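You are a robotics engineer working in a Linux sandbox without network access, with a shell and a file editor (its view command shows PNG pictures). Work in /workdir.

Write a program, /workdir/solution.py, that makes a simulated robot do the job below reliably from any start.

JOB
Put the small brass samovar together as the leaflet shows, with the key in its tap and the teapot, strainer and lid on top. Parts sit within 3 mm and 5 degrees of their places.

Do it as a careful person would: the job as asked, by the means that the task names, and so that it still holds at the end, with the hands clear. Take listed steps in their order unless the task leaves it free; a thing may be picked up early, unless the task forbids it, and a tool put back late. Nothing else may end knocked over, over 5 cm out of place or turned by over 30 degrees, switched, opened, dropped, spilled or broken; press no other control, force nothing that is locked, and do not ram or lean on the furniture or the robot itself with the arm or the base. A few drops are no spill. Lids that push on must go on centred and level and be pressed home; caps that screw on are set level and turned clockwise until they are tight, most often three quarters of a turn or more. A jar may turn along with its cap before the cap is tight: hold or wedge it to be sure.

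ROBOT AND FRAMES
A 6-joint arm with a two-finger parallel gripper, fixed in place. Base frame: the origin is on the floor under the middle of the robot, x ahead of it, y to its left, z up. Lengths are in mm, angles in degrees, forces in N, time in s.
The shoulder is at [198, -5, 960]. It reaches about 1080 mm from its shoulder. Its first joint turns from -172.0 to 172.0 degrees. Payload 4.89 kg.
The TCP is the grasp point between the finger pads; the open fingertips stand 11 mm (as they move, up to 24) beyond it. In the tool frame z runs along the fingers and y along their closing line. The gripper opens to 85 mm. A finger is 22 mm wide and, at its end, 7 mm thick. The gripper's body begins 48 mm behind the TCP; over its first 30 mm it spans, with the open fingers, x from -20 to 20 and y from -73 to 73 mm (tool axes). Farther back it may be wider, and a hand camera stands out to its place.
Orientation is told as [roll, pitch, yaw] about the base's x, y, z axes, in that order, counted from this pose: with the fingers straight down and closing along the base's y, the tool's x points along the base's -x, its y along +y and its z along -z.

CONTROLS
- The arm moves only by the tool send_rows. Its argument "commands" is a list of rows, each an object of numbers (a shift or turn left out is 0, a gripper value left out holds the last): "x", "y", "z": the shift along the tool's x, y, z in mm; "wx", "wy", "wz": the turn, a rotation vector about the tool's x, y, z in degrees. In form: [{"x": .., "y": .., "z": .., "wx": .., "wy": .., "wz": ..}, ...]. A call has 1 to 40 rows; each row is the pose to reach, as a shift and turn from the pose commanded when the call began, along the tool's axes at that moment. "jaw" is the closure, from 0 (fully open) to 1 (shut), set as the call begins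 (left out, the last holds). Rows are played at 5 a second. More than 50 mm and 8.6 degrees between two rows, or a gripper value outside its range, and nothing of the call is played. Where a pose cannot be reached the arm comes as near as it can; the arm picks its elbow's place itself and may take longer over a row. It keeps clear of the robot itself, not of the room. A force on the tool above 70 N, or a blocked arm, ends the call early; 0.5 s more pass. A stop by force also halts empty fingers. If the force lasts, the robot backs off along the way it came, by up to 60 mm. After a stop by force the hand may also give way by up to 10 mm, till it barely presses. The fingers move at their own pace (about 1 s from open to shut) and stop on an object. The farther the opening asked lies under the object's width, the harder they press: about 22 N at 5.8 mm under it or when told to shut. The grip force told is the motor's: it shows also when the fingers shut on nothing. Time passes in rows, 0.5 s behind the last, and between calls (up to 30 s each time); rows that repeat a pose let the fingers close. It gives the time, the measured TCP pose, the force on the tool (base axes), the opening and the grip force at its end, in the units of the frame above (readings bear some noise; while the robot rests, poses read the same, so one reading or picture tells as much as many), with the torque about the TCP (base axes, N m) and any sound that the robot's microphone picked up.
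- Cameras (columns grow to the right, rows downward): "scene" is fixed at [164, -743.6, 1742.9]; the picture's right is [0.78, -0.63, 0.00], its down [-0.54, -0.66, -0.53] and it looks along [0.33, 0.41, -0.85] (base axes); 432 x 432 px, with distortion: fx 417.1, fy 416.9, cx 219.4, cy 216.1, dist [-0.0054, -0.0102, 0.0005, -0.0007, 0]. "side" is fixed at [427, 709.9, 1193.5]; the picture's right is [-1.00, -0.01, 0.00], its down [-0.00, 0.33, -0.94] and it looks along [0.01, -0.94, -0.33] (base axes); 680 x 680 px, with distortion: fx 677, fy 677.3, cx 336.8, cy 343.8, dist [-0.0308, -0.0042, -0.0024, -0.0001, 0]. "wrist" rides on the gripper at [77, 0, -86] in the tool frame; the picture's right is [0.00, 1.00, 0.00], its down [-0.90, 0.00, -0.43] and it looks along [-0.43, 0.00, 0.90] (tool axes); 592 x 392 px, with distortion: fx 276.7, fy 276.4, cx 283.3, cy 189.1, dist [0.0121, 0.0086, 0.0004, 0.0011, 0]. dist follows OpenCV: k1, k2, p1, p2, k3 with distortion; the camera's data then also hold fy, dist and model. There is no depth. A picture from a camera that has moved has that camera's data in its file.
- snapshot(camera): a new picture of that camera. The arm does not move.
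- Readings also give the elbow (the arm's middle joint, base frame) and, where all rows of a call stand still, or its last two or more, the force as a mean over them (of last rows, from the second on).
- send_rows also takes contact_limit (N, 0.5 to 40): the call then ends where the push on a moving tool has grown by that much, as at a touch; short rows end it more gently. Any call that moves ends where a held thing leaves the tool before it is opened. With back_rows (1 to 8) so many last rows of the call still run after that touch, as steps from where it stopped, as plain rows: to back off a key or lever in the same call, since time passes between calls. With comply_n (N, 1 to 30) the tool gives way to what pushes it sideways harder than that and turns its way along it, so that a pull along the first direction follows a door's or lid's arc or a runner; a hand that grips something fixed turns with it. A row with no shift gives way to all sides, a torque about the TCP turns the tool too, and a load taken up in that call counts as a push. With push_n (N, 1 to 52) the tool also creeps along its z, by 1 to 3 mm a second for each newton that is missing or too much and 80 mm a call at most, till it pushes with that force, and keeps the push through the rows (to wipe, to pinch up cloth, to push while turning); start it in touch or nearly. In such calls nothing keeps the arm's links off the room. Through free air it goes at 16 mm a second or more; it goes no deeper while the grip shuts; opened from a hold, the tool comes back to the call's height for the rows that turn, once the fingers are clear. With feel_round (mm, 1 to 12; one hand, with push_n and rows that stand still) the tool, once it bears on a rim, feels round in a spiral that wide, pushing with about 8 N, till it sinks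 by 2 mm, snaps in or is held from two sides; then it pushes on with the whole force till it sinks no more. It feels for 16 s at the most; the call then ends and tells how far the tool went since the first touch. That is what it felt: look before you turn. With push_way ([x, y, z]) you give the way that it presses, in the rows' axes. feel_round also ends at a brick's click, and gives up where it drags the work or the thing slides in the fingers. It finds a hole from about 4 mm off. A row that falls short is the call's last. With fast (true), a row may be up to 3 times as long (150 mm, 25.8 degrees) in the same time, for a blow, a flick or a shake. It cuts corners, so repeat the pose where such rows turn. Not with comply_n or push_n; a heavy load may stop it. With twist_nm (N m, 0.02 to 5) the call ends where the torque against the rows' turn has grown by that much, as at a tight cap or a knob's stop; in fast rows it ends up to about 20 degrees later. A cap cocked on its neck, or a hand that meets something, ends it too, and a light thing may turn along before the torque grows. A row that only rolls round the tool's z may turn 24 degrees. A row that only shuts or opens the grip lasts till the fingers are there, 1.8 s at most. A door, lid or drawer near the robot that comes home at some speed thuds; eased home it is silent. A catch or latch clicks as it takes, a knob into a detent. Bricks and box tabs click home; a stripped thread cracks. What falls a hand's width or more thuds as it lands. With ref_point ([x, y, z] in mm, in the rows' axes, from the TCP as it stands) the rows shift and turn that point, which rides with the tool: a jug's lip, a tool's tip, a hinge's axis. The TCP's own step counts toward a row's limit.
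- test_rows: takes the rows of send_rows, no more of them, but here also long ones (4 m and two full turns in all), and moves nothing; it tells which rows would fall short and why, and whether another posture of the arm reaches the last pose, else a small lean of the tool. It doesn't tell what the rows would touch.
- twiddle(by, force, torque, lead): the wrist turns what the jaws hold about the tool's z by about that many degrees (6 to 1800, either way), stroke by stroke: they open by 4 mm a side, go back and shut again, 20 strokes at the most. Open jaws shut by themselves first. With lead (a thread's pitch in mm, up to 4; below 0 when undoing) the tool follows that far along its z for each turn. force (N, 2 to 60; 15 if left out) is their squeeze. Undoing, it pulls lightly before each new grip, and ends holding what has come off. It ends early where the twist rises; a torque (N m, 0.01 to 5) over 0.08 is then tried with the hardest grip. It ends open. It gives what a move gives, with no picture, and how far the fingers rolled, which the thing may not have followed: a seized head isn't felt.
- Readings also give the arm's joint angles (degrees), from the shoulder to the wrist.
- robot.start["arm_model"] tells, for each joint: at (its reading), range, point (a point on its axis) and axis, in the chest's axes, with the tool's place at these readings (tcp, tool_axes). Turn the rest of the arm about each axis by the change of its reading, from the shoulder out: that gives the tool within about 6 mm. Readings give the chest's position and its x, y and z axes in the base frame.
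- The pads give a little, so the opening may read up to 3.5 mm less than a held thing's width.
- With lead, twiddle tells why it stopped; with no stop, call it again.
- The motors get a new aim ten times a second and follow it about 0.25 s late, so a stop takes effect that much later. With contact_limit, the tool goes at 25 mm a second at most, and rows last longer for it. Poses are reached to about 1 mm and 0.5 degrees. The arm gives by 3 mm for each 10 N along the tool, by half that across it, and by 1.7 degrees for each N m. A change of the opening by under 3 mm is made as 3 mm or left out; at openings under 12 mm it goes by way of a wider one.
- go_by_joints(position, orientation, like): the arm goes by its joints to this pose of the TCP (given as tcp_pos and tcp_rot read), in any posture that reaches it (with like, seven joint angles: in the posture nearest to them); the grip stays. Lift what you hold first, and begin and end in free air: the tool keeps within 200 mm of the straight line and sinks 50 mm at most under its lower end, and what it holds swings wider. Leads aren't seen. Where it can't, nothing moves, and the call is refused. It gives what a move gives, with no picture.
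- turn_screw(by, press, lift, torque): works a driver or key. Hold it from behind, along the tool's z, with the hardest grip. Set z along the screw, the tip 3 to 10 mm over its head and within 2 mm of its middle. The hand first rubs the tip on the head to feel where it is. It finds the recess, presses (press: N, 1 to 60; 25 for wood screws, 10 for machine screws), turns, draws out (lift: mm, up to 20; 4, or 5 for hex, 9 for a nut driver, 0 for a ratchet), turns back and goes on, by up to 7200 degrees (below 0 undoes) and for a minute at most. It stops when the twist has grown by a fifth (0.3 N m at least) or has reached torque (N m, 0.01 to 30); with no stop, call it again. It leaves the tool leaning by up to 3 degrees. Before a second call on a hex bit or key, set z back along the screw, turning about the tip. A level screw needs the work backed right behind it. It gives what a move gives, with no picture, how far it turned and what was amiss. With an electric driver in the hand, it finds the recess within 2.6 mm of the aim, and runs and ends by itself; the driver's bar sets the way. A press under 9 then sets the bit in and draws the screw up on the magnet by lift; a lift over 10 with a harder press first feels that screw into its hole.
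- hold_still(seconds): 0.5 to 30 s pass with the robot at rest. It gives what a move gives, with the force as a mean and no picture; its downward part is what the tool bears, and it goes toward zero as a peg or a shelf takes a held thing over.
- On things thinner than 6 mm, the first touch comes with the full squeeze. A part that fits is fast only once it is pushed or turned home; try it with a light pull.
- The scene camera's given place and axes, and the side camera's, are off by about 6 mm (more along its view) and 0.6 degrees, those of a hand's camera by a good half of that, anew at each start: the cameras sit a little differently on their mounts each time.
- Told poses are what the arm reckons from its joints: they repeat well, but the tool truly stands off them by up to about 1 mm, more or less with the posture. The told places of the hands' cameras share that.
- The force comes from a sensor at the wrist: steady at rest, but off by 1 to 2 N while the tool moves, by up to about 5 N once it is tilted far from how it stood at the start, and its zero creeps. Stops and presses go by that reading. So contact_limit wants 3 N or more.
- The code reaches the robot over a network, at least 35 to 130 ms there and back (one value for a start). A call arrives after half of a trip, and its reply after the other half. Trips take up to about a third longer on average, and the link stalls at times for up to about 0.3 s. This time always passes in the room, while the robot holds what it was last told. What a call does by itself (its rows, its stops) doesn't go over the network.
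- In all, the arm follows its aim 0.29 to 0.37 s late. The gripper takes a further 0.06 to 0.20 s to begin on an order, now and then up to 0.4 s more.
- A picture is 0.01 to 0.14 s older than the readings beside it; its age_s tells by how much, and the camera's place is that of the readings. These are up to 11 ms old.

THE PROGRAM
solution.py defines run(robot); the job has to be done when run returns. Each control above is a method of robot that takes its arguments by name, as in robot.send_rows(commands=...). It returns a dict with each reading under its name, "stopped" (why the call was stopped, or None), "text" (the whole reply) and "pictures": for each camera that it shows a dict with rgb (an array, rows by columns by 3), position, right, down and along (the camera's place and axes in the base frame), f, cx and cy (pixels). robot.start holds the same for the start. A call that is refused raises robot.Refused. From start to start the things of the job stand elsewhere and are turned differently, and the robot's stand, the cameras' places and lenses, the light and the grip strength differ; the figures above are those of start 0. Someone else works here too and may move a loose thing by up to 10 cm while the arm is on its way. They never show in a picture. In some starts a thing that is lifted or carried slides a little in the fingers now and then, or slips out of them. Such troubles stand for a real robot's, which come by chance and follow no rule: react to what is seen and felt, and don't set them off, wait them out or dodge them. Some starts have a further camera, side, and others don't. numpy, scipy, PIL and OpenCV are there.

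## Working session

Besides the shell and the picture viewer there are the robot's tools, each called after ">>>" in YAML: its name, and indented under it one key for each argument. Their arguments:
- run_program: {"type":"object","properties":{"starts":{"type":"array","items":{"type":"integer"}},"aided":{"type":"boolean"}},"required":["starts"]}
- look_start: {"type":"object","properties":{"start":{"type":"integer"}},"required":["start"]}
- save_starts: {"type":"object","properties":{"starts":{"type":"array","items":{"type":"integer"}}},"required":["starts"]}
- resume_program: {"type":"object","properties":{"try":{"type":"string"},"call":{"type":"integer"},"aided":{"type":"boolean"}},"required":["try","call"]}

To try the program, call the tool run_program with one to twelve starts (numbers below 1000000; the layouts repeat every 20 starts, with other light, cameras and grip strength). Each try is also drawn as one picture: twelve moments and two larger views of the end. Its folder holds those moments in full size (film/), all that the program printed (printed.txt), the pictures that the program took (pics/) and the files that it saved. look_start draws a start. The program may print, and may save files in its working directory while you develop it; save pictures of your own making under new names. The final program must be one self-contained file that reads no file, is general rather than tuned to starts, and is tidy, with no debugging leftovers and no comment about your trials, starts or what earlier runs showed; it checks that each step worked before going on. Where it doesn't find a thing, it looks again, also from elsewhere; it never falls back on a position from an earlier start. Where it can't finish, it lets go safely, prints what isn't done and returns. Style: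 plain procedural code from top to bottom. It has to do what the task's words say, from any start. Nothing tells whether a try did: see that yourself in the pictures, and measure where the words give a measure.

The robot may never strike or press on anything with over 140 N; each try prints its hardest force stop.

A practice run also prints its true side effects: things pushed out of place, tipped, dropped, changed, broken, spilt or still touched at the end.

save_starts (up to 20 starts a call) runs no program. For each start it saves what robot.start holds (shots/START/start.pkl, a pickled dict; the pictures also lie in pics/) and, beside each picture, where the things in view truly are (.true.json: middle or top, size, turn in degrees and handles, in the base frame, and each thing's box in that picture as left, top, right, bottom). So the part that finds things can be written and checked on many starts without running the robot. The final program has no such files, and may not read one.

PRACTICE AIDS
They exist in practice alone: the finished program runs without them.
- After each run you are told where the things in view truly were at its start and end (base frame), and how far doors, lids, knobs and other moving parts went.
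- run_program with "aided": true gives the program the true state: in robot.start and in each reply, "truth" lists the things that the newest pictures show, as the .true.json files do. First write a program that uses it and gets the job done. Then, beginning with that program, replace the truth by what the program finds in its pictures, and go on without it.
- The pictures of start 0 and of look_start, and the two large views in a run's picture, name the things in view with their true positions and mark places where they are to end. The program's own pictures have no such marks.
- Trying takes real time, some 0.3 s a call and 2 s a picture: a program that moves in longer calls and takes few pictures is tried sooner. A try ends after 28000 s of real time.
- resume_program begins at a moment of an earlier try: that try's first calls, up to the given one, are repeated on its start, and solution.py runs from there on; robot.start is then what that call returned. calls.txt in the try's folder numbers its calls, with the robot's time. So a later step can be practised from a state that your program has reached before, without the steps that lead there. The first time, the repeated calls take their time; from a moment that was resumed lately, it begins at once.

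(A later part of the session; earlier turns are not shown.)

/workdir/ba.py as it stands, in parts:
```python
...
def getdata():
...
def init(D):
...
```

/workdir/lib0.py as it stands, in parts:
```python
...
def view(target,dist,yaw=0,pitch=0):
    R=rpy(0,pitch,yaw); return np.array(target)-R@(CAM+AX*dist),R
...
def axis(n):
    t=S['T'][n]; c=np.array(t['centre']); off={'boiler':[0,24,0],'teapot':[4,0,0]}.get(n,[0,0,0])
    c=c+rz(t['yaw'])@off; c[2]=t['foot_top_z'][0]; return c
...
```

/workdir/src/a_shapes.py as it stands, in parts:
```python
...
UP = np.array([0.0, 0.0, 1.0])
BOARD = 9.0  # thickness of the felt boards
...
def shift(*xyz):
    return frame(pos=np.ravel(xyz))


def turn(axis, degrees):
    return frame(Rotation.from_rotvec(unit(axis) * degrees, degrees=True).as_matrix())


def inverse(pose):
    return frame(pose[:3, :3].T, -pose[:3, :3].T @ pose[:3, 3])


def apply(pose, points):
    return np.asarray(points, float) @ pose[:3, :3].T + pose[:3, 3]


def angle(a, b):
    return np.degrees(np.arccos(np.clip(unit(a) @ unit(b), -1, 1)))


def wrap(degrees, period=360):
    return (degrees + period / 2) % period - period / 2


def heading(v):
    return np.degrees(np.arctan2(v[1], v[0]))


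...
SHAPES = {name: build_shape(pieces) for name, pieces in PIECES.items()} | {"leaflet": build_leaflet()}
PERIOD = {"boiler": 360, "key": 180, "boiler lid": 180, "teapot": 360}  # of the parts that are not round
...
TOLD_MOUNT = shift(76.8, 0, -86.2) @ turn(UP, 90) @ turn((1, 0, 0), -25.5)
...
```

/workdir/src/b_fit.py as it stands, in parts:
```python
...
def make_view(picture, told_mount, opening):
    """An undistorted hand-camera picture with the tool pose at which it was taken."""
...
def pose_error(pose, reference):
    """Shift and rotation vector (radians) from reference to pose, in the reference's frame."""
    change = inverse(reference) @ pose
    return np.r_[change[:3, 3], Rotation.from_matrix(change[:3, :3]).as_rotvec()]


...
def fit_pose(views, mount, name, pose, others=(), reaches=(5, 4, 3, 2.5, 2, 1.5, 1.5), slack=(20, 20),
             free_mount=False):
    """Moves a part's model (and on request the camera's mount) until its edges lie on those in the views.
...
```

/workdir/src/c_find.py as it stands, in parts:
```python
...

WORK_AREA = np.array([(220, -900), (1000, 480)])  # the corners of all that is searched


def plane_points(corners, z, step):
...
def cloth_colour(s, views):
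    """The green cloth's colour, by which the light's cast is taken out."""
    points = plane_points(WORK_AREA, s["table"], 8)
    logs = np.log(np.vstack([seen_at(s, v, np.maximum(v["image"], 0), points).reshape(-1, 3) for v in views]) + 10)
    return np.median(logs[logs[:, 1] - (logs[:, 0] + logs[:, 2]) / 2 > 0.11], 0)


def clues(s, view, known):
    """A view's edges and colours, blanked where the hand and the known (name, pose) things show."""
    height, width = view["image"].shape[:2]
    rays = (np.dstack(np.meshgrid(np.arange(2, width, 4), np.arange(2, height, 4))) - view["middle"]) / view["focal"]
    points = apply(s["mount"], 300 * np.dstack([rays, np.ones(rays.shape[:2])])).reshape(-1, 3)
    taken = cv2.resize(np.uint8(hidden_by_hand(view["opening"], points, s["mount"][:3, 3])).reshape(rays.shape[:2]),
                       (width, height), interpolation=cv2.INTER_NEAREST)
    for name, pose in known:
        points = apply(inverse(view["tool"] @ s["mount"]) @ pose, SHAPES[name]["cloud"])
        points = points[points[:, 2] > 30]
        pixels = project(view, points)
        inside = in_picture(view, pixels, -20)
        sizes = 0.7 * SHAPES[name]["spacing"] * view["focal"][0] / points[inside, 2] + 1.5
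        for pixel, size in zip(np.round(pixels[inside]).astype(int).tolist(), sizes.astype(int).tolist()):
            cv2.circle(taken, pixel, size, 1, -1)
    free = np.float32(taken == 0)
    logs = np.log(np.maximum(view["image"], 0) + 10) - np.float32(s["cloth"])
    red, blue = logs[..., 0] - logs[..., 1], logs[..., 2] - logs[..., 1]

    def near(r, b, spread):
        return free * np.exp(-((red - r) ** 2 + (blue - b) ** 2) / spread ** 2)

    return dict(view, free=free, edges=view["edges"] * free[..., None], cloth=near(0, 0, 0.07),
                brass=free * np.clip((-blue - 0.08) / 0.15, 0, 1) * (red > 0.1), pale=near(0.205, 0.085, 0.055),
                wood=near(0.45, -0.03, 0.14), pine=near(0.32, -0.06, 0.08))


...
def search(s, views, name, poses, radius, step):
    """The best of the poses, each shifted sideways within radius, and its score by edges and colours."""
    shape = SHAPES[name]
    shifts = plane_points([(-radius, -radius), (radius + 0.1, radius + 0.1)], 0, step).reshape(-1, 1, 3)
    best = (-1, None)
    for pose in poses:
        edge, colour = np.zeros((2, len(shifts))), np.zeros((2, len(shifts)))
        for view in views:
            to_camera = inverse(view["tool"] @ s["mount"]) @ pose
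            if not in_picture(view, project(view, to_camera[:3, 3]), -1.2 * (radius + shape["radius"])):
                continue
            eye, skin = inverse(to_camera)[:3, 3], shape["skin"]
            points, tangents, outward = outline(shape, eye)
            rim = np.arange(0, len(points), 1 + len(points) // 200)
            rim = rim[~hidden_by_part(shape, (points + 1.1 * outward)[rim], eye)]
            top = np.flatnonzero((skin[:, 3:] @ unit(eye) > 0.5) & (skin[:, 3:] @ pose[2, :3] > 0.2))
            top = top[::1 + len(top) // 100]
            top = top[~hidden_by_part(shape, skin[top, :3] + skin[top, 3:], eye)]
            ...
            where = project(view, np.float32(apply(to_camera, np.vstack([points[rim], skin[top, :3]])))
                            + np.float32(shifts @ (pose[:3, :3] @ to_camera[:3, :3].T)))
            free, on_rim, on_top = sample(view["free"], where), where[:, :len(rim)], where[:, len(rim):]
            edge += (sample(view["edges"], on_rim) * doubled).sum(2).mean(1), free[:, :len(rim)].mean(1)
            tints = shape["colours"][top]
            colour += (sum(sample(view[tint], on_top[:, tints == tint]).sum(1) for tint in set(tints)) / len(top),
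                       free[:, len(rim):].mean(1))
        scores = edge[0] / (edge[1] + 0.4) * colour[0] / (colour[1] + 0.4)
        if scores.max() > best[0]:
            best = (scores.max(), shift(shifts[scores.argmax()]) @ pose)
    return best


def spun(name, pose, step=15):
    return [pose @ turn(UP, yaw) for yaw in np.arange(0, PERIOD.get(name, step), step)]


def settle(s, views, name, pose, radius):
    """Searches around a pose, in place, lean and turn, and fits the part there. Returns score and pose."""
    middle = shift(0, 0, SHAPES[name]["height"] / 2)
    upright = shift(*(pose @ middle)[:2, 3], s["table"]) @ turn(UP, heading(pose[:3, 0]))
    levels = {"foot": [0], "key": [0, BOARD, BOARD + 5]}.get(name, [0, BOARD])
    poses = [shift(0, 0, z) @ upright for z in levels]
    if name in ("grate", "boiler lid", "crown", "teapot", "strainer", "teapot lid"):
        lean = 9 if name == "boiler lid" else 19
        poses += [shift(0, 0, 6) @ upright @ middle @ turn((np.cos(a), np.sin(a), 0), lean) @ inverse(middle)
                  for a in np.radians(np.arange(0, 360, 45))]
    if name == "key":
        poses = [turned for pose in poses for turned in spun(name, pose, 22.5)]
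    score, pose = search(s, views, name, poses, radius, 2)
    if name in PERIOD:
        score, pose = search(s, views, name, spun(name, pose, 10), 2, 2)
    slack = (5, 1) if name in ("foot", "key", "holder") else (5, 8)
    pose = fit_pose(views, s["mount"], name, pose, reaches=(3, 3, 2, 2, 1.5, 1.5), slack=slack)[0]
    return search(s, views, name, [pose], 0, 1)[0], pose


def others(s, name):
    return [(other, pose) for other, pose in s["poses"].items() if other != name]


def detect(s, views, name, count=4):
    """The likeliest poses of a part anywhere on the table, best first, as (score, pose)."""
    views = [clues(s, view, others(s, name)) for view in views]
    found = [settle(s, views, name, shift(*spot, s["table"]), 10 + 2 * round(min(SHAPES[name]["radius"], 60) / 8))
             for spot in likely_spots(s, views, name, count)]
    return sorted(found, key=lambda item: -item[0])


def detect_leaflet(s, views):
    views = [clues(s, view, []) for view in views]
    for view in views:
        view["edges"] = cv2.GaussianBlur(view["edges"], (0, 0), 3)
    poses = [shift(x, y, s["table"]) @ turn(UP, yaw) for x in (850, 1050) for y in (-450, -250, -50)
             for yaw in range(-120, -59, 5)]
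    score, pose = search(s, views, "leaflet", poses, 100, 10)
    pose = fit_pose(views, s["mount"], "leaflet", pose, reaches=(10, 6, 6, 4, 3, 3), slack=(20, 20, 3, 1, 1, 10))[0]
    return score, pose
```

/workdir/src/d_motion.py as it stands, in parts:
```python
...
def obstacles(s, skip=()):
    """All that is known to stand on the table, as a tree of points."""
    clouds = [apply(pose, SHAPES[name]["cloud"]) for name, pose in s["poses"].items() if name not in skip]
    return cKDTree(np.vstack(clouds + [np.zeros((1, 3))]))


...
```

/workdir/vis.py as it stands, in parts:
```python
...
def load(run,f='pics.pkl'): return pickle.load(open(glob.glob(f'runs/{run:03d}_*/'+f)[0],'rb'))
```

View /workdir/v/a.png

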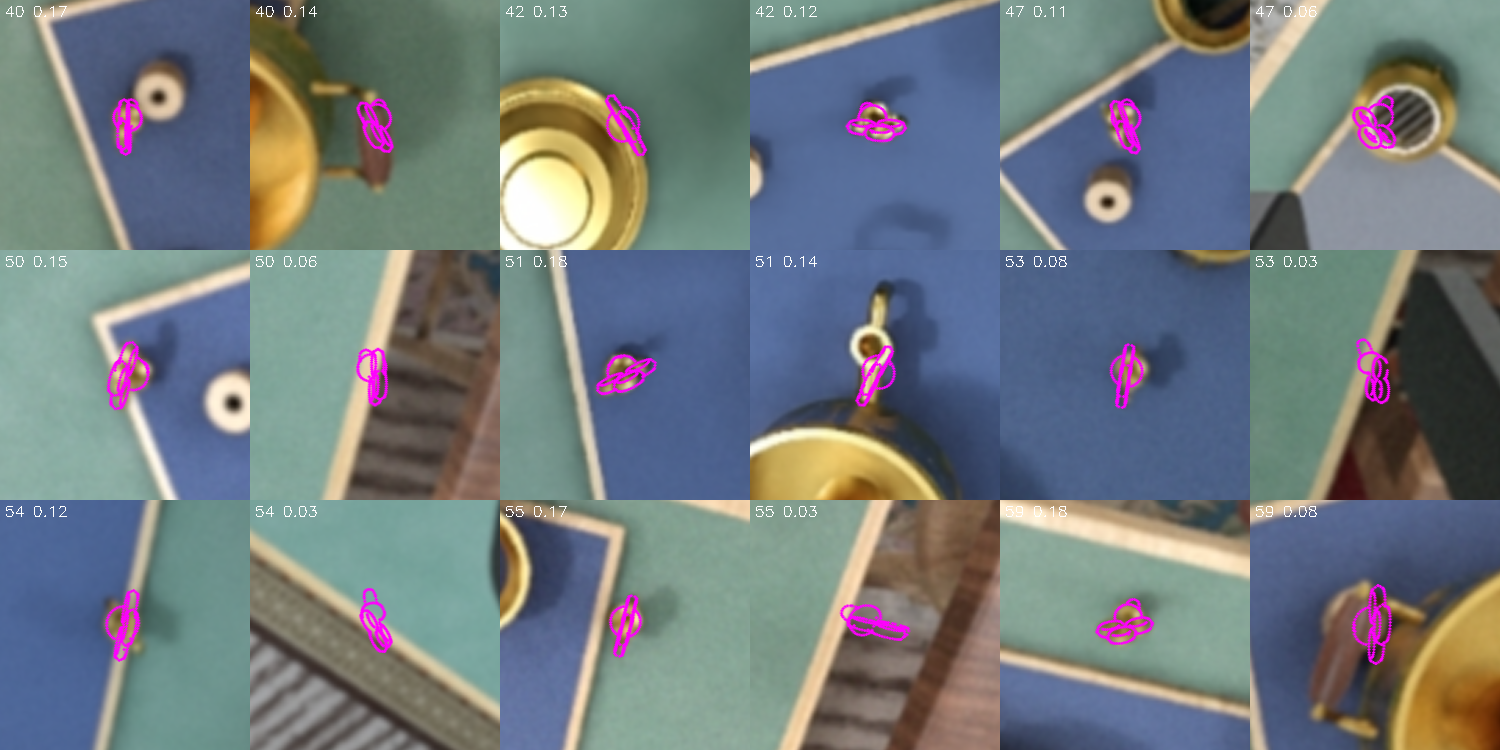

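```bash
cd /workdir; python3 - <<'E'
s=open('src/c_find.py').read()
s=s.replace('''    """The best of the poses, each shifted sideways within radius, and its score by edges and colours."""''','''    """Shifts each pose sideways, within radius, to where edges and colours suit it. Returns (score, pose), best first."""''')
s=s.replace("    best = (-1, None)\n","    found = []\n")
s=s.replace('''        if scores.max() > best[0]:
            best = (scores.max(), shift(shifts[scores.argmax()]) @ pose)
    return best
''','''        found.append((scores.max(), shift(shifts[scores.argmax()]) @ pose))
    return ranked(found)


def ranked(found):
    return sorted(found, key=lambda item: -item[0])


def softened(views, point, blur):
    """The views with their edges blurred by so many mm at a point."""
    return [dict(view, edges=cv2.GaussianBlur(view["edges"], (0, 0), blur * view["focal"][0] / max(
        100, np.linalg.norm(apply(view["tool"], TOLD_MOUNT[:3, 3]) - point)))) for view in views]
''')
a=s.index('def settle'); b=s.index('def others')
s=s[:a]+'''def polish(s, views, name, poses, slack):
    """Fits the part from each of the poses. Returns the best (score, pose)."""
    poses = [fit_pose(views, s["mount"], name, pose, slack=slack)[0] for pose in poses]
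    return search(s, views, name, poses, 0, 1)[0]


def settle(s, views, name, pose, radius):
    """Searches for a part that stands on the table near a pose, and fits it there. Returns (score, pose)."""
    middle = shift(0, 0, SHAPES[name]["height"] / 2)
    upright = shift(*(pose @ middle)[:2, 3], s["table"]) @ turn(UP, heading(pose[:3, 0]))
    levels = {"foot": [0], "key": [0, BOARD, BOARD + 5]}.get(name, [0, BOARD])
    poses = [shift(0, 0, z) @ upright for z in levels]
    if name in LEANS:
        poses += [shift(0, 0, 6) @ upright @ middle @ turn((np.cos(a), np.sin(a), 0), LEANS[name]) @ inverse(middle)
                  for a in np.radians(np.arange(0, 360, 45))]
    if name == "key":
        poses = [turned for pose in poses for turned in spun(name, pose, 22.5)]
    soft = softened(views, pose[:3, 3], 1.1)
    poses = [pose for _, pose in search(s, soft, name, poses, radius, 2)[:3]]
    if name in PERIOD:
        poses = [search(s, soft, name, spun(name, pose, 10), 2, 2)[0][1] for pose in poses[:2]]
    slack = (5, 8) if name in LEANS else (5, 5, 5, 1, 1, 10)
    score, pose = polish(s, views, name, poses, slack)
    if PERIOD.get(name) == 360:
        score, pose = polish(s, views, name, [pose, pose @ turn(UP, 180)], slack)
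    return score, pose


'''+s[b:]
s=s.replace('''    return sorted(found, key=lambda item: -item[0])


def detect_leaflet''','''    tree, cloud = obstacles(s, [name]), SHAPES[name]["cloud"]
    return [item for item in ranked(found) if np.mean(tree.query(apply(item[1], cloud))[0] < 3.5) < 0.12]


def detect_leaflet''')
s=s.replace('''    for view in views:
        view["edges"] = cv2.GaussianBlur(view["edges"], (0, 0), 3)
''','')
s=s.replace('''score, pose = search(s, views, "leaflet", poses, 100, 10)''','''score, pose = search(s, softened(views, poses[0][:3, 3], 5), "leaflet", poses, 100, 10)[0]''')
s=s.replace('''WORK_AREA = np.array([(220, -900), (1000, 480)])  # the corners of all that is searched
''','''WORK_AREA = np.array([(220, -900), (1000, 480)])  # the corners of all that is searched
LEANS = {"grate": 15, "boiler lid": 9, "crown": 18, "teapot": 20, "strainer": 20, "teapot lid": 22}  # on a board's edge
''')
s=s.replace("pine=near(0.32, -0.06, 0.08)","pine=near(0.3, -0.02, 0.09)")
open('src/c_find.py','w').write(s)
E
cat > t13.py <<'E'
from ba import *
D=getdata(); M,Pz=init(D); rng=np.random.default_rng(0)
for st in map(int,sys.argv[1:]):
    P=pickle.load(open(f'runs/009_start{st}/pics.pkl','rb')); V=[make_view(p,TOLD_MOUNT,85) for p in P[:8]]
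    s=dict(mount=M[st],table=740,poses={n:p for (q,n),p in Pz.items() if q==st}); s['cloth']=cloth_colour(s,V)
    for n in list(s['poses']):
        o=f'{st} {n:11s}'; t0=time.time()
        for pick in ((0,1),(2,1),(1,)):
            W=[clues(s,D[st,n]['views'][min(i,len(D[st,n]['views'])-1)],others(s,n)) for i in pick]; T=Pz[st,n]
            sc,p=settle(s,W,n,shift(*rng.normal(0,4,2),0)@T@turn(UP,rng.uniform(0,360)),12); mid=shift(0,0,SHAPES[n]['height']*.7)
            m=fit_pose(W,s['mount'],n,p,reaches=(1.5,))[1]
            d=(p@mid-T@mid)[:3,3]; a=angle(p[:3,2],T[:3,2]); y=wrap(np.degrees(pose_error(p,T)[5]),PERIOD.get(n,.001))
            o+=f' | {sc:.2f} {np.nanmin(m):.2f} xy{np.hypot(*d[:2]):.1f} z{d[2]:.1f} a{a:.1f} y{y:.1f}'
        print(o,f'{time.time()-t0:.0f}s',flush=True)
E
export OMP_NUM_THREADS=1 OPENBLAS_NUM_THREADS=1; (timeout 560 python3 t13.py 20 23 25 > /tmp/a.txt 2>&1 & timeout 560 python3 t13.py 26 29 30 > /tmp/b.txt 2>&1; wait); cat /tmp/a.txt /tmp/b.txt | sort -k2,3 -s | cut -c1-150
```

```text
20 boiler      | 0.35 0.54 xy0.1 z-0.1 a0.1 y-175.7 | 0.42 0.67 xy0.2 z-0.1 a0.2 y-0.0 | 0.30 0.63 xy0.0 z-0.0 a0.1 y177.7 2s
23 boiler      | 0.38 0.55 xy0.1 z-0.0 a0.2 y2.9 | 0.33 0.57 xy0.2 z-0.1 a0.1 y-3.1 | 0.32 0.63 xy0.1 z-0.1 a0.1 y0.5 2s
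25 boiler      | 0.47 0.64 xy0.1 z0.0 a0.0 y0.2 | 0.40 0.65 xy0.2 z-0.2 a0.2 y-0.0 | 0.32 0.60 xy0.3 z-0.2 a0.1 y2.7 2s
26 boiler      | 0.36 0.58 xy0.1 z0.1 a0.2 y4.0 | 0.42 0.67 xy0.2 z0.0 a0.3 y-0.3 | 0.31 0.60 xy0.1 z-0.2 a0.1 y-3.1 2s
29 boiler      | 0.43 0.58 xy0.1 z-0.1 a0.2 y1.0 | 0.29 0.57 xy0.1 z-0.1 a0.1 y177.3 | 0.33 0.64 xy0.2 z-0.3 a0.3 y-179.2 2s
30 boiler      | 0.46 0.66 xy0.2 z0.0 a0.2 y0.1 | 0.43 0.66 xy0.1 z0.1 a0.2 y0.2 | 0.23 0.57 xy0.1 z-0.1 a0.0 y3.5 2s
20 boiler lid  | 0.46 0.65 xy0.1 z0.0 a0.1 y3.7 | 0.51 0.70 xy0.1 z-0.2 a0.3 y1.2 | 0.43 0.80 xy0.1 z-0.0 a0.2 y-0.1 1s
23 boiler lid  | 0.41 0.59 xy0.1 z0.1 a0.4 y-3.7 | 0.50 0.71 xy0.1 z0.2 a0.2 y0.3 | 0.33 0.69 xy0.1 z0.0 a0.2 y3.5 1s
25 boiler lid  | 0.51 0.66 xy0.1 z0.1 a0.1 y0.1 | 0.53 0.66 xy0.1 z0.2 a0.4 y0.5 | 0.39 0.68 xy0.2 z0.0 a0.0 y-0.0 1s
26 boiler lid  | 0.45 0.67 xy0.2 z-0.1 a0.4 y-5.1 | 0.47 0.66 xy0.1 z-0.0 a0.2 y1.8 | 0.39 0.75 xy0.3 z-0.2 a0.5 y-0.2 1s
29 boiler lid  | 0.49 0.64 xy0.0 z0.2 a0.3 y2.6 | 0.55 0.73 xy0.1 z0.4 a0.1 y-0.3 | 0.40 0.71 xy0.0 z0.2 a0.1 y1.3 1s
30 boiler lid  | 0.53 0.71 xy0.0 z0.1 a0.1 y0.2 | 0.55 0.73 xy0.1 z0.1 a0.6 y0.4 | 0.42 0.79 xy0.1 z0.2 a0.2 y0.3 1s
20 crown       | 0.48 0.73 xy0.1 z0.0 a0.1 y-0.0 | 0.49 0.71 xy0.0 z0.1 a0.4 y0.0 | 0.37 0.77 xy0.1 z0.3 a0.3 y0.0 1s
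23 crown       | 0.44 0.52 xy0.4 z0.2 a2.2 y-0.0 | 0.47 0.68 xy0.1 z-0.0 a0.2 y0.0 | 0.37 0.70 xy0.7 z0.6 a4.2 y-0.0 1s
25 crown       | 0.50 0.72 xy0.0 z-0.0 a0.4 y-0.0 | 0.44 0.69 xy0.0 z0.0 a0.1 y0.0 | 0.33 0.74 xy0.2 z0.2 a0.1 y-0.0 1s
26 crown       | 0.50 0.68 xy0.2 z-0.2 a0.2 y-0.0 | 0.44 0.70 xy0.3 z0.1 a0.2 y0.0 | 0.32 0.71 xy0.3 z0.0 a0.2 y0.0 1s
29 crown       | 0.48 0.64 xy0.1 z-0.0 a0.2 y0.0 | 0.46 0.40 xy0.7 z-1.2 a7.5 y-0.0 | 0.39 0.77 xy0.1 z0.0 a0.3 y0.0 1s
30 crown       | 0.39 0.36 xy0.6 z-0.7 a6.6 y-0.0 | 0.34 0.36 xy0.1 z-0.6 a4.5 y-0.0 | 0.34 0.77 xy0.3 z-0.0 a0.1 y-0.0 1s
20 foot        | 0.52 0.75 xy0.1 z-0.2 a0.1 y0.0 | 0.54 0.73 xy0.1 z-0.2 a0.2 y-0.0 | 0.39 0.79 xy0.1 z-0.2 a0.1 y0.0 0s
23 foot        | 0.53 0.75 xy0.0 z-0.1 a0.1 y0.0 | 0.53 0.76 xy0.0 z0.1 a0.1 y0.0 | 0.40 0.81 xy0.1 z0.1 a0.2 y-0.0 0s
25 foot        | 0.51 0.68 xy0.3 z-0.5 a0.1 y0.0 | 0.51 0.68 xy0.1 z0.2 a0.2 y0.0 | 0.39 0.72 xy0.2 z-0.1 a0.1 y-0.0 0s
26 foot        | 0.51 0.80 xy0.1 z-0.0 a0.1 y0.0 | 0.53 0.79 xy0.1 z-0.2 a0.1 y-0.0 | 0.38 0.83 xy0.1 z-0.2 a0.1 y0.0 0s
29 foot        | 0.51 0.70 xy0.1 z-0.1 a0.1 y0.0 | 0.53 0.72 xy0.1 z-0.0 a0.0 y0.0 | 0.39 0.73 xy0.1 z0.1 a0.0 y-0.0 0s
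30 foot        | 0.52 0.72 xy0.3 z0.3 a0.1 y0.0 | 0.54 0.75 xy0.1 z-0.1 a0.1 y0.0 | 0.41 0.80 xy0.2 z0.1 a0.1 y-0.0 0s
20 grate       | 0.38 0.72 xy0.2 z0.5 a0.1 y-0.0 | 0.36 0.60 xy0.1 z0.2 a0.5 y0.0 | 0.29 0.76 xy0.2 z0.7 a0.8 y0.0 1s
23 grate       | 0.36 0.68 xy0.1 z0.3 a0.1 y-0.0 | 0.38 0.64 xy0.1 z0.4 a0.2 y-0.0 | 0.27 0.76 xy0.2 z0.8 a0.2 y-0.0 1s
25 grate       | 0.33 0.50 xy0.4 z0.3 a1.3 y-0.0 | 0.35 0.63 xy0.1 z-0.0 a0.5 y0.0 | 0.26 0.65 xy0.1 z0.2 a0.3 y0.0 1s
26 grate       | 0.36 0.65 xy0.0 z0.2 a0.4 y0.0 | 0.35 0.67 xy0.4 z1.0 a0.6 y0.0 | 0.28 0.79 xy0.5 z1.0 a0.6 y-0.0 1s
29 grate       | 0.36 0.60 xy0.1 z-0.0 a0.2 y0.0 | 0.36 0.63 xy0.2 z0.4 a0.2 y0.0 | 0.28 0.70 xy0.4 z0.8 a0.4 y0.0 1s
30 grate       | 0.36 0.72 xy0.1 z0.3 a0.2 y0.0 | 0.37 0.70 xy0.1 z0.3 a0.4 y0.0 | 0.28 0.77 xy0.5 z0.9 a0.2 y0.0 1s
20 key         | 0.30 0.55 xy0.1 z0.5 a0.7 y-0.6 | 0.29 0.39 xy0.8 z-0.2 a0.7 y-4.5 | 0.21 0.64 xy1.6 z-3.3 a0.5 y-0.3 1s
23 key         | 0.31 0.61 xy0.3 z-0.1 a0.5 y0.3 | 0.34 0.64 xy0.1 z0.4 a0.2 y-0.6 | 0.29 0.64 xy0.8 z-1.8 a0.6 y-1.8 1s
25 key         | 0.24 0.51 xy1.0 z-0.4 a0.6 y1.0 | 0.28 0.54 xy0.7 z0.7 a0.9 y0.3 | 0.19 0.54 xy3.3 z-4.7 a0.5 y-1.2 1s
26 key         | 0.30 0.61 xy0.2 z0.4 a0.2 y0.9 | 0.32 0.63 xy0.2 z0.3 a0.3 y0.1 | 0.21 0.62 xy0.3 z0.3 a0.1 y0.7 1s
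29 key         | 0.29 0.53 xy0.1 z0.3 a0.6 y0.9 | 0.30 0.54 xy0.2 z0.7 a0.4 y-0.0 | 0.25 0.57 xy0.6 z-2.3 a0.7 y2.5 1s
30 key         | 0.32 0.58 xy0.3 z0.4 a0.3 y-0.2 | 0.31 0.65 xy0.6 z1.1 a0.2 y-0.3 | 0.20 0.67 xy1.2 z2.2 a0.1 y-0.1 1s
20 strainer    | 0.53 0.88 xy0.0 z-0.0 a0.2 y0.0 | 0.52 0.89 xy0.1 z0.0 a0.1 y-0.0 | 0.37 0.89 xy0.0 z-0.1 a0.1 y-0.0 1s
23 strainer    | 0.50 0.88 xy0.0 z0.0 a0.2 y0.0 | 0.48 0.88 xy0.1 z-0.0 a0.3 y-0.0 | 0.37 0.89 xy0.1 z-0.1 a0.3 y-0.0 1s
25 strainer    | 0.49 0.74 xy0.0 z0.1 a0.3 y0.0 | 0.47 0.75 xy0.1 z0.1 a0.1 y0.0 | 0.34 0.74 xy0.3 z-0.4 a0.6 y0.0 1s
26 strainer    | 0.50 0.89 xy0.1 z0.1 a0.2 y0.0 | 0.47 0.87 xy0.1 z-0.1 a0.3 y0.0 | 0.35 0.91 xy0.2 z-0.1 a0.3 y-0.0 1s
29 strainer    | 0.43 0.67 xy0.1 z-0.1 a0.4 y0.0 | 0.47 0.69 xy0.1 z0.0 a0.1 y0.0 | 0.20 0.43 xy0.4 z-0.3 a2.9 y-0.0 1s
30 strainer    | 0.52 0.90 xy0.1 z-0.2 a0.2 y0.0 | 0.52 0.91 xy0.1 z-0.2 a0.3 y-0.0 | 0.39 0.94 xy0.1 z-0.6 a0.2 y0.0 1s
20 teapot      | 0.39 0.74 xy0.2 z0.1 a0.1 y0.1 | 0.41 0.74 xy0.2 z0.2 a0.1 y-0.1 | 0.29 0.76 xy0.3 z0.0 a0.2 y0.2 1s
23 teapot      | 0.34 0.63 xy0.4 z-0.2 a0.1 y6.5 | 0.43 0.72 xy0.3 z-0.0 a0.0 y-0.2 | 0.29 0.66 xy0.3 z0.1 a0.2 y-177.5 1s
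25 teapot      | 0.40 0.69 xy0.5 z-0.3 a0.3 y-0.2 | 0.41 0.62 xy0.4 z-0.2 a0.3 y-0.5 | 0.28 0.69 xy0.7 z-0.1 a0.4 y-0.4 1s
26 teapot      | 0.40 0.71 xy0.1 z-0.0 a0.2 y0.2 | 0.43 0.73 xy0.1 z-0.1 a0.2 y0.0 | 0.16 0.42 xy1.4 z-1.0 a6.8 y-172.5 1s
29 teapot      | 0.35 0.59 xy0.1 z-0.1 a0.3 y-3.9 | 0.43 0.69 xy0.3 z0.2 a0.2 y0.2 | 0.32 0.70 xy0.3 z0.3 a0.4 y0.2 1s
30 teapot      | 0.44 0.73 xy0.2 z-0.2 a0.4 y-0.2 | 0.34 0.65 xy0.3 z0.0 a0.2 y-5.5 | 0.30 0.75 xy0.5 z0.2 a0.4 y-0.1 1s
20 teapot lid  | 0.51 0.84 xy0.1 z-0.2 a0.1 y0.0 | 0.52 0.82 xy0.1 z0.1 a0.1 y-0.0 | 0.40 0.86 xy0.2 z-0.3 a0.4 y0.0 1s
23 teapot lid  | 0.47 0.89 xy0.1 z0.0 a0.2 y-0.0 | 0.49 0.88 xy0.2 z0.1 a0.2 y0.0 | 0.37 0.92 xy0.1 z0.4 a0.3 y0.0 1s
25 teapot lid  | 0.45 0.81 xy0.1 z-0.3 a0.2 y0.0 | 0.44 0.79 xy0.2 z0.1 a0.3 y-0.0 | 0.33 0.84 xy0.4 z0.2 a0.2 y0.0 0s
26 teapot lid  | 0.48 0.86 xy0.1 z-0.1 a0.2 y0.0 | 0.48 0.90 xy0.1 z0.2 a0.2 y-0.0 | 0.33 0.91 xy0.1 z-0.2 a0.2 y0.0 1s
29 teapot lid  | 0.53 0.77 xy0.4 z-0.1 a0.0 y-0.0 | 0.55 0.86 xy0.3 z0.5 a0.3 y0.0 | 0.41 0.86 xy0.4 z0.6 a0.3 y0.0 1s
30 teapot lid  | 0.48 0.83 xy0.1 z0.1 a0.6 y-0.0 | 0.49 0.80 xy0.1 z-0.5 a0.2 y-0.0 | 0.35 0.88 xy0.7 z-0.8 a0.5 y-0.0 1s
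```

```bash
cd /workdir; python3 - <<'E'
s=open('src/c_find.py').read()
a=s.index('def spun'); b=s.index('def others')
s=s[:a]+'''def spun(pose, angles):
    return [pose @ turn(UP, yaw) for yaw in angles]


def leaned(pose, height, lean, count):
    """The pose, leaned to all sides about a point on its axis."""
    return [pose @ shift(height * UP) @ turn((np.cos(a), np.sin(a), 0), lean) @ shift(-height * UP)
            for a in np.arange(count) * 2 * np.pi / count]


def polish(s, views, name, poses, slack):
    """Fits the part from each of the poses. Returns the best (score, pose)."""
    poses = [fit_pose(views, s["mount"], name, pose, slack=slack)[0] for pose in poses]
    return search(s, views, name, poses, 0, 1)[0]


def settle(s, views, name, pose, radius):
    """Searches for a part that stands on the table near a pose, and fits it there. Returns (score, pose)."""
    height = SHAPES[name]["height"]
    upright = shift(*apply(pose, height / 2 * UP)[:2], s["table"]) @ turn(UP, heading(pose[:3, 0]))
    poses = [shift(0, 0, z) @ upright for z in {"foot": [0], "key": [0, BOARD, BOARD + 5]}.get(name, [0, BOARD])]
    if name in LEANS:
        poses += leaned(shift(0, 0, 6) @ upright, height / 2, LEANS[name], 8)
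    if name == "key":
        poses = [turned for pose in poses for turned in spun(pose, np.arange(0, 180, 20))]
    soft = softened(views, pose[:3, 3], 1.1)
    slack = (5, 8) if name in LEANS else (5, 5, 5, 1, 1, 10)
    score, pose = polish(s, views, name, [pose for _, pose in search(s, soft, name, poses, radius, 2)[:3]], slack)
    if score > 0.1 and name in LEANS:
        score, pose = polish(s, views, name, [pose, *leaned(pose, height, 7, 5)], slack)
    if score > 0.05 and name in PERIOD:
        turns = search(s, soft, name, spun(pose, np.arange(0, PERIOD[name], 12 if name == "key" else 4)), 0, 1)
        score, pose = polish(s, views, name, spun(turns[0][1], range(0, PERIOD[name], 180)), slack)
    return score, pose


'''+s[b:]
open('src/c_find.py','w').write(s)
s=open('t13.py').read()
s=s.replace("        print(o,","        if bad: print(o,").replace("t0=time.time()\n","t0=time.time(); bad=0\n").replace("            o+=f' | {sc","            bad|=np.linalg.norm(d)>1.2 or a>1.5 or abs(y)>1.5\n            o+=f' | {sc")
open('t13.py','w').write(s)
E
export OMP_NUM_THREADS=1 OPENBLAS_NUM_THREADS=1; (timeout 560 python3 t13.py 20 23 25 > /tmp/a.txt 2>&1 & timeout 560 python3 t13.py 26 29 30 > /tmp/b.txt 2>&1; wait); cat /tmp/a.txt /tmp/b.txt | sort -k2,3 -s | cut -c1-150
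```

```text
29 boiler      | 0.45 0.63 xy0.1 z-0.2 a0.3 y-0.3 | 0.38 0.62 xy0.2 z-0.2 a0.1 y-0.1 | 0.33 0.64 xy0.2 z-0.3 a0.3 y-179.3 2s
23 crown       | 0.49 0.64 xy0.0 z-0.0 a0.3 y0.0 | 0.47 0.68 xy0.1 z-0.0 a0.3 y0.0 | 0.38 0.66 xy0.9 z0.7 a5.6 y-0.0 1s
30 crown       | 0.39 0.35 xy0.5 z-0.6 a5.9 y-0.0 | 0.44 0.63 xy0.1 z0.1 a0.6 y0.0 | 0.34 0.77 xy0.3 z0.0 a0.2 y-0.0 1s
20 key         | 0.28 0.57 xy0.2 z0.5 a1.2 y-0.1 | 0.31 0.34 xy0.6 z-1.6 a1.3 y1.5 | 0.20 0.66 xy0.7 z-1.2 a0.8 y-0.3 1s
23 key         | 0.31 0.61 xy0.3 z-0.1 a0.6 y0.2 | 0.36 0.63 xy0.1 z0.5 a0.2 y-0.4 | 0.28 0.64 xy0.9 z-2.1 a1.0 y-1.8 1s
25 key         | 0.24 0.52 xy1.0 z-0.3 a0.7 y0.9 | 0.29 0.54 xy0.6 z0.8 a1.3 y0.3 | 0.19 0.55 xy2.0 z-1.9 a0.4 y-0.5 1s
30 key         | 0.32 0.56 xy0.2 z0.1 a0.6 y0.7 | 0.32 0.65 xy0.6 z1.1 a0.2 y-0.4 | 0.20 0.67 xy2.2 z4.4 a0.4 y0.1 1s
26 teapot      | 0.40 0.72 xy0.1 z-0.0 a0.2 y0.2 | 0.43 0.72 xy0.1 z-0.0 a0.1 y-0.2 | 0.16 0.44 xy1.3 z-0.9 a6.6 y-171.8 2s
```

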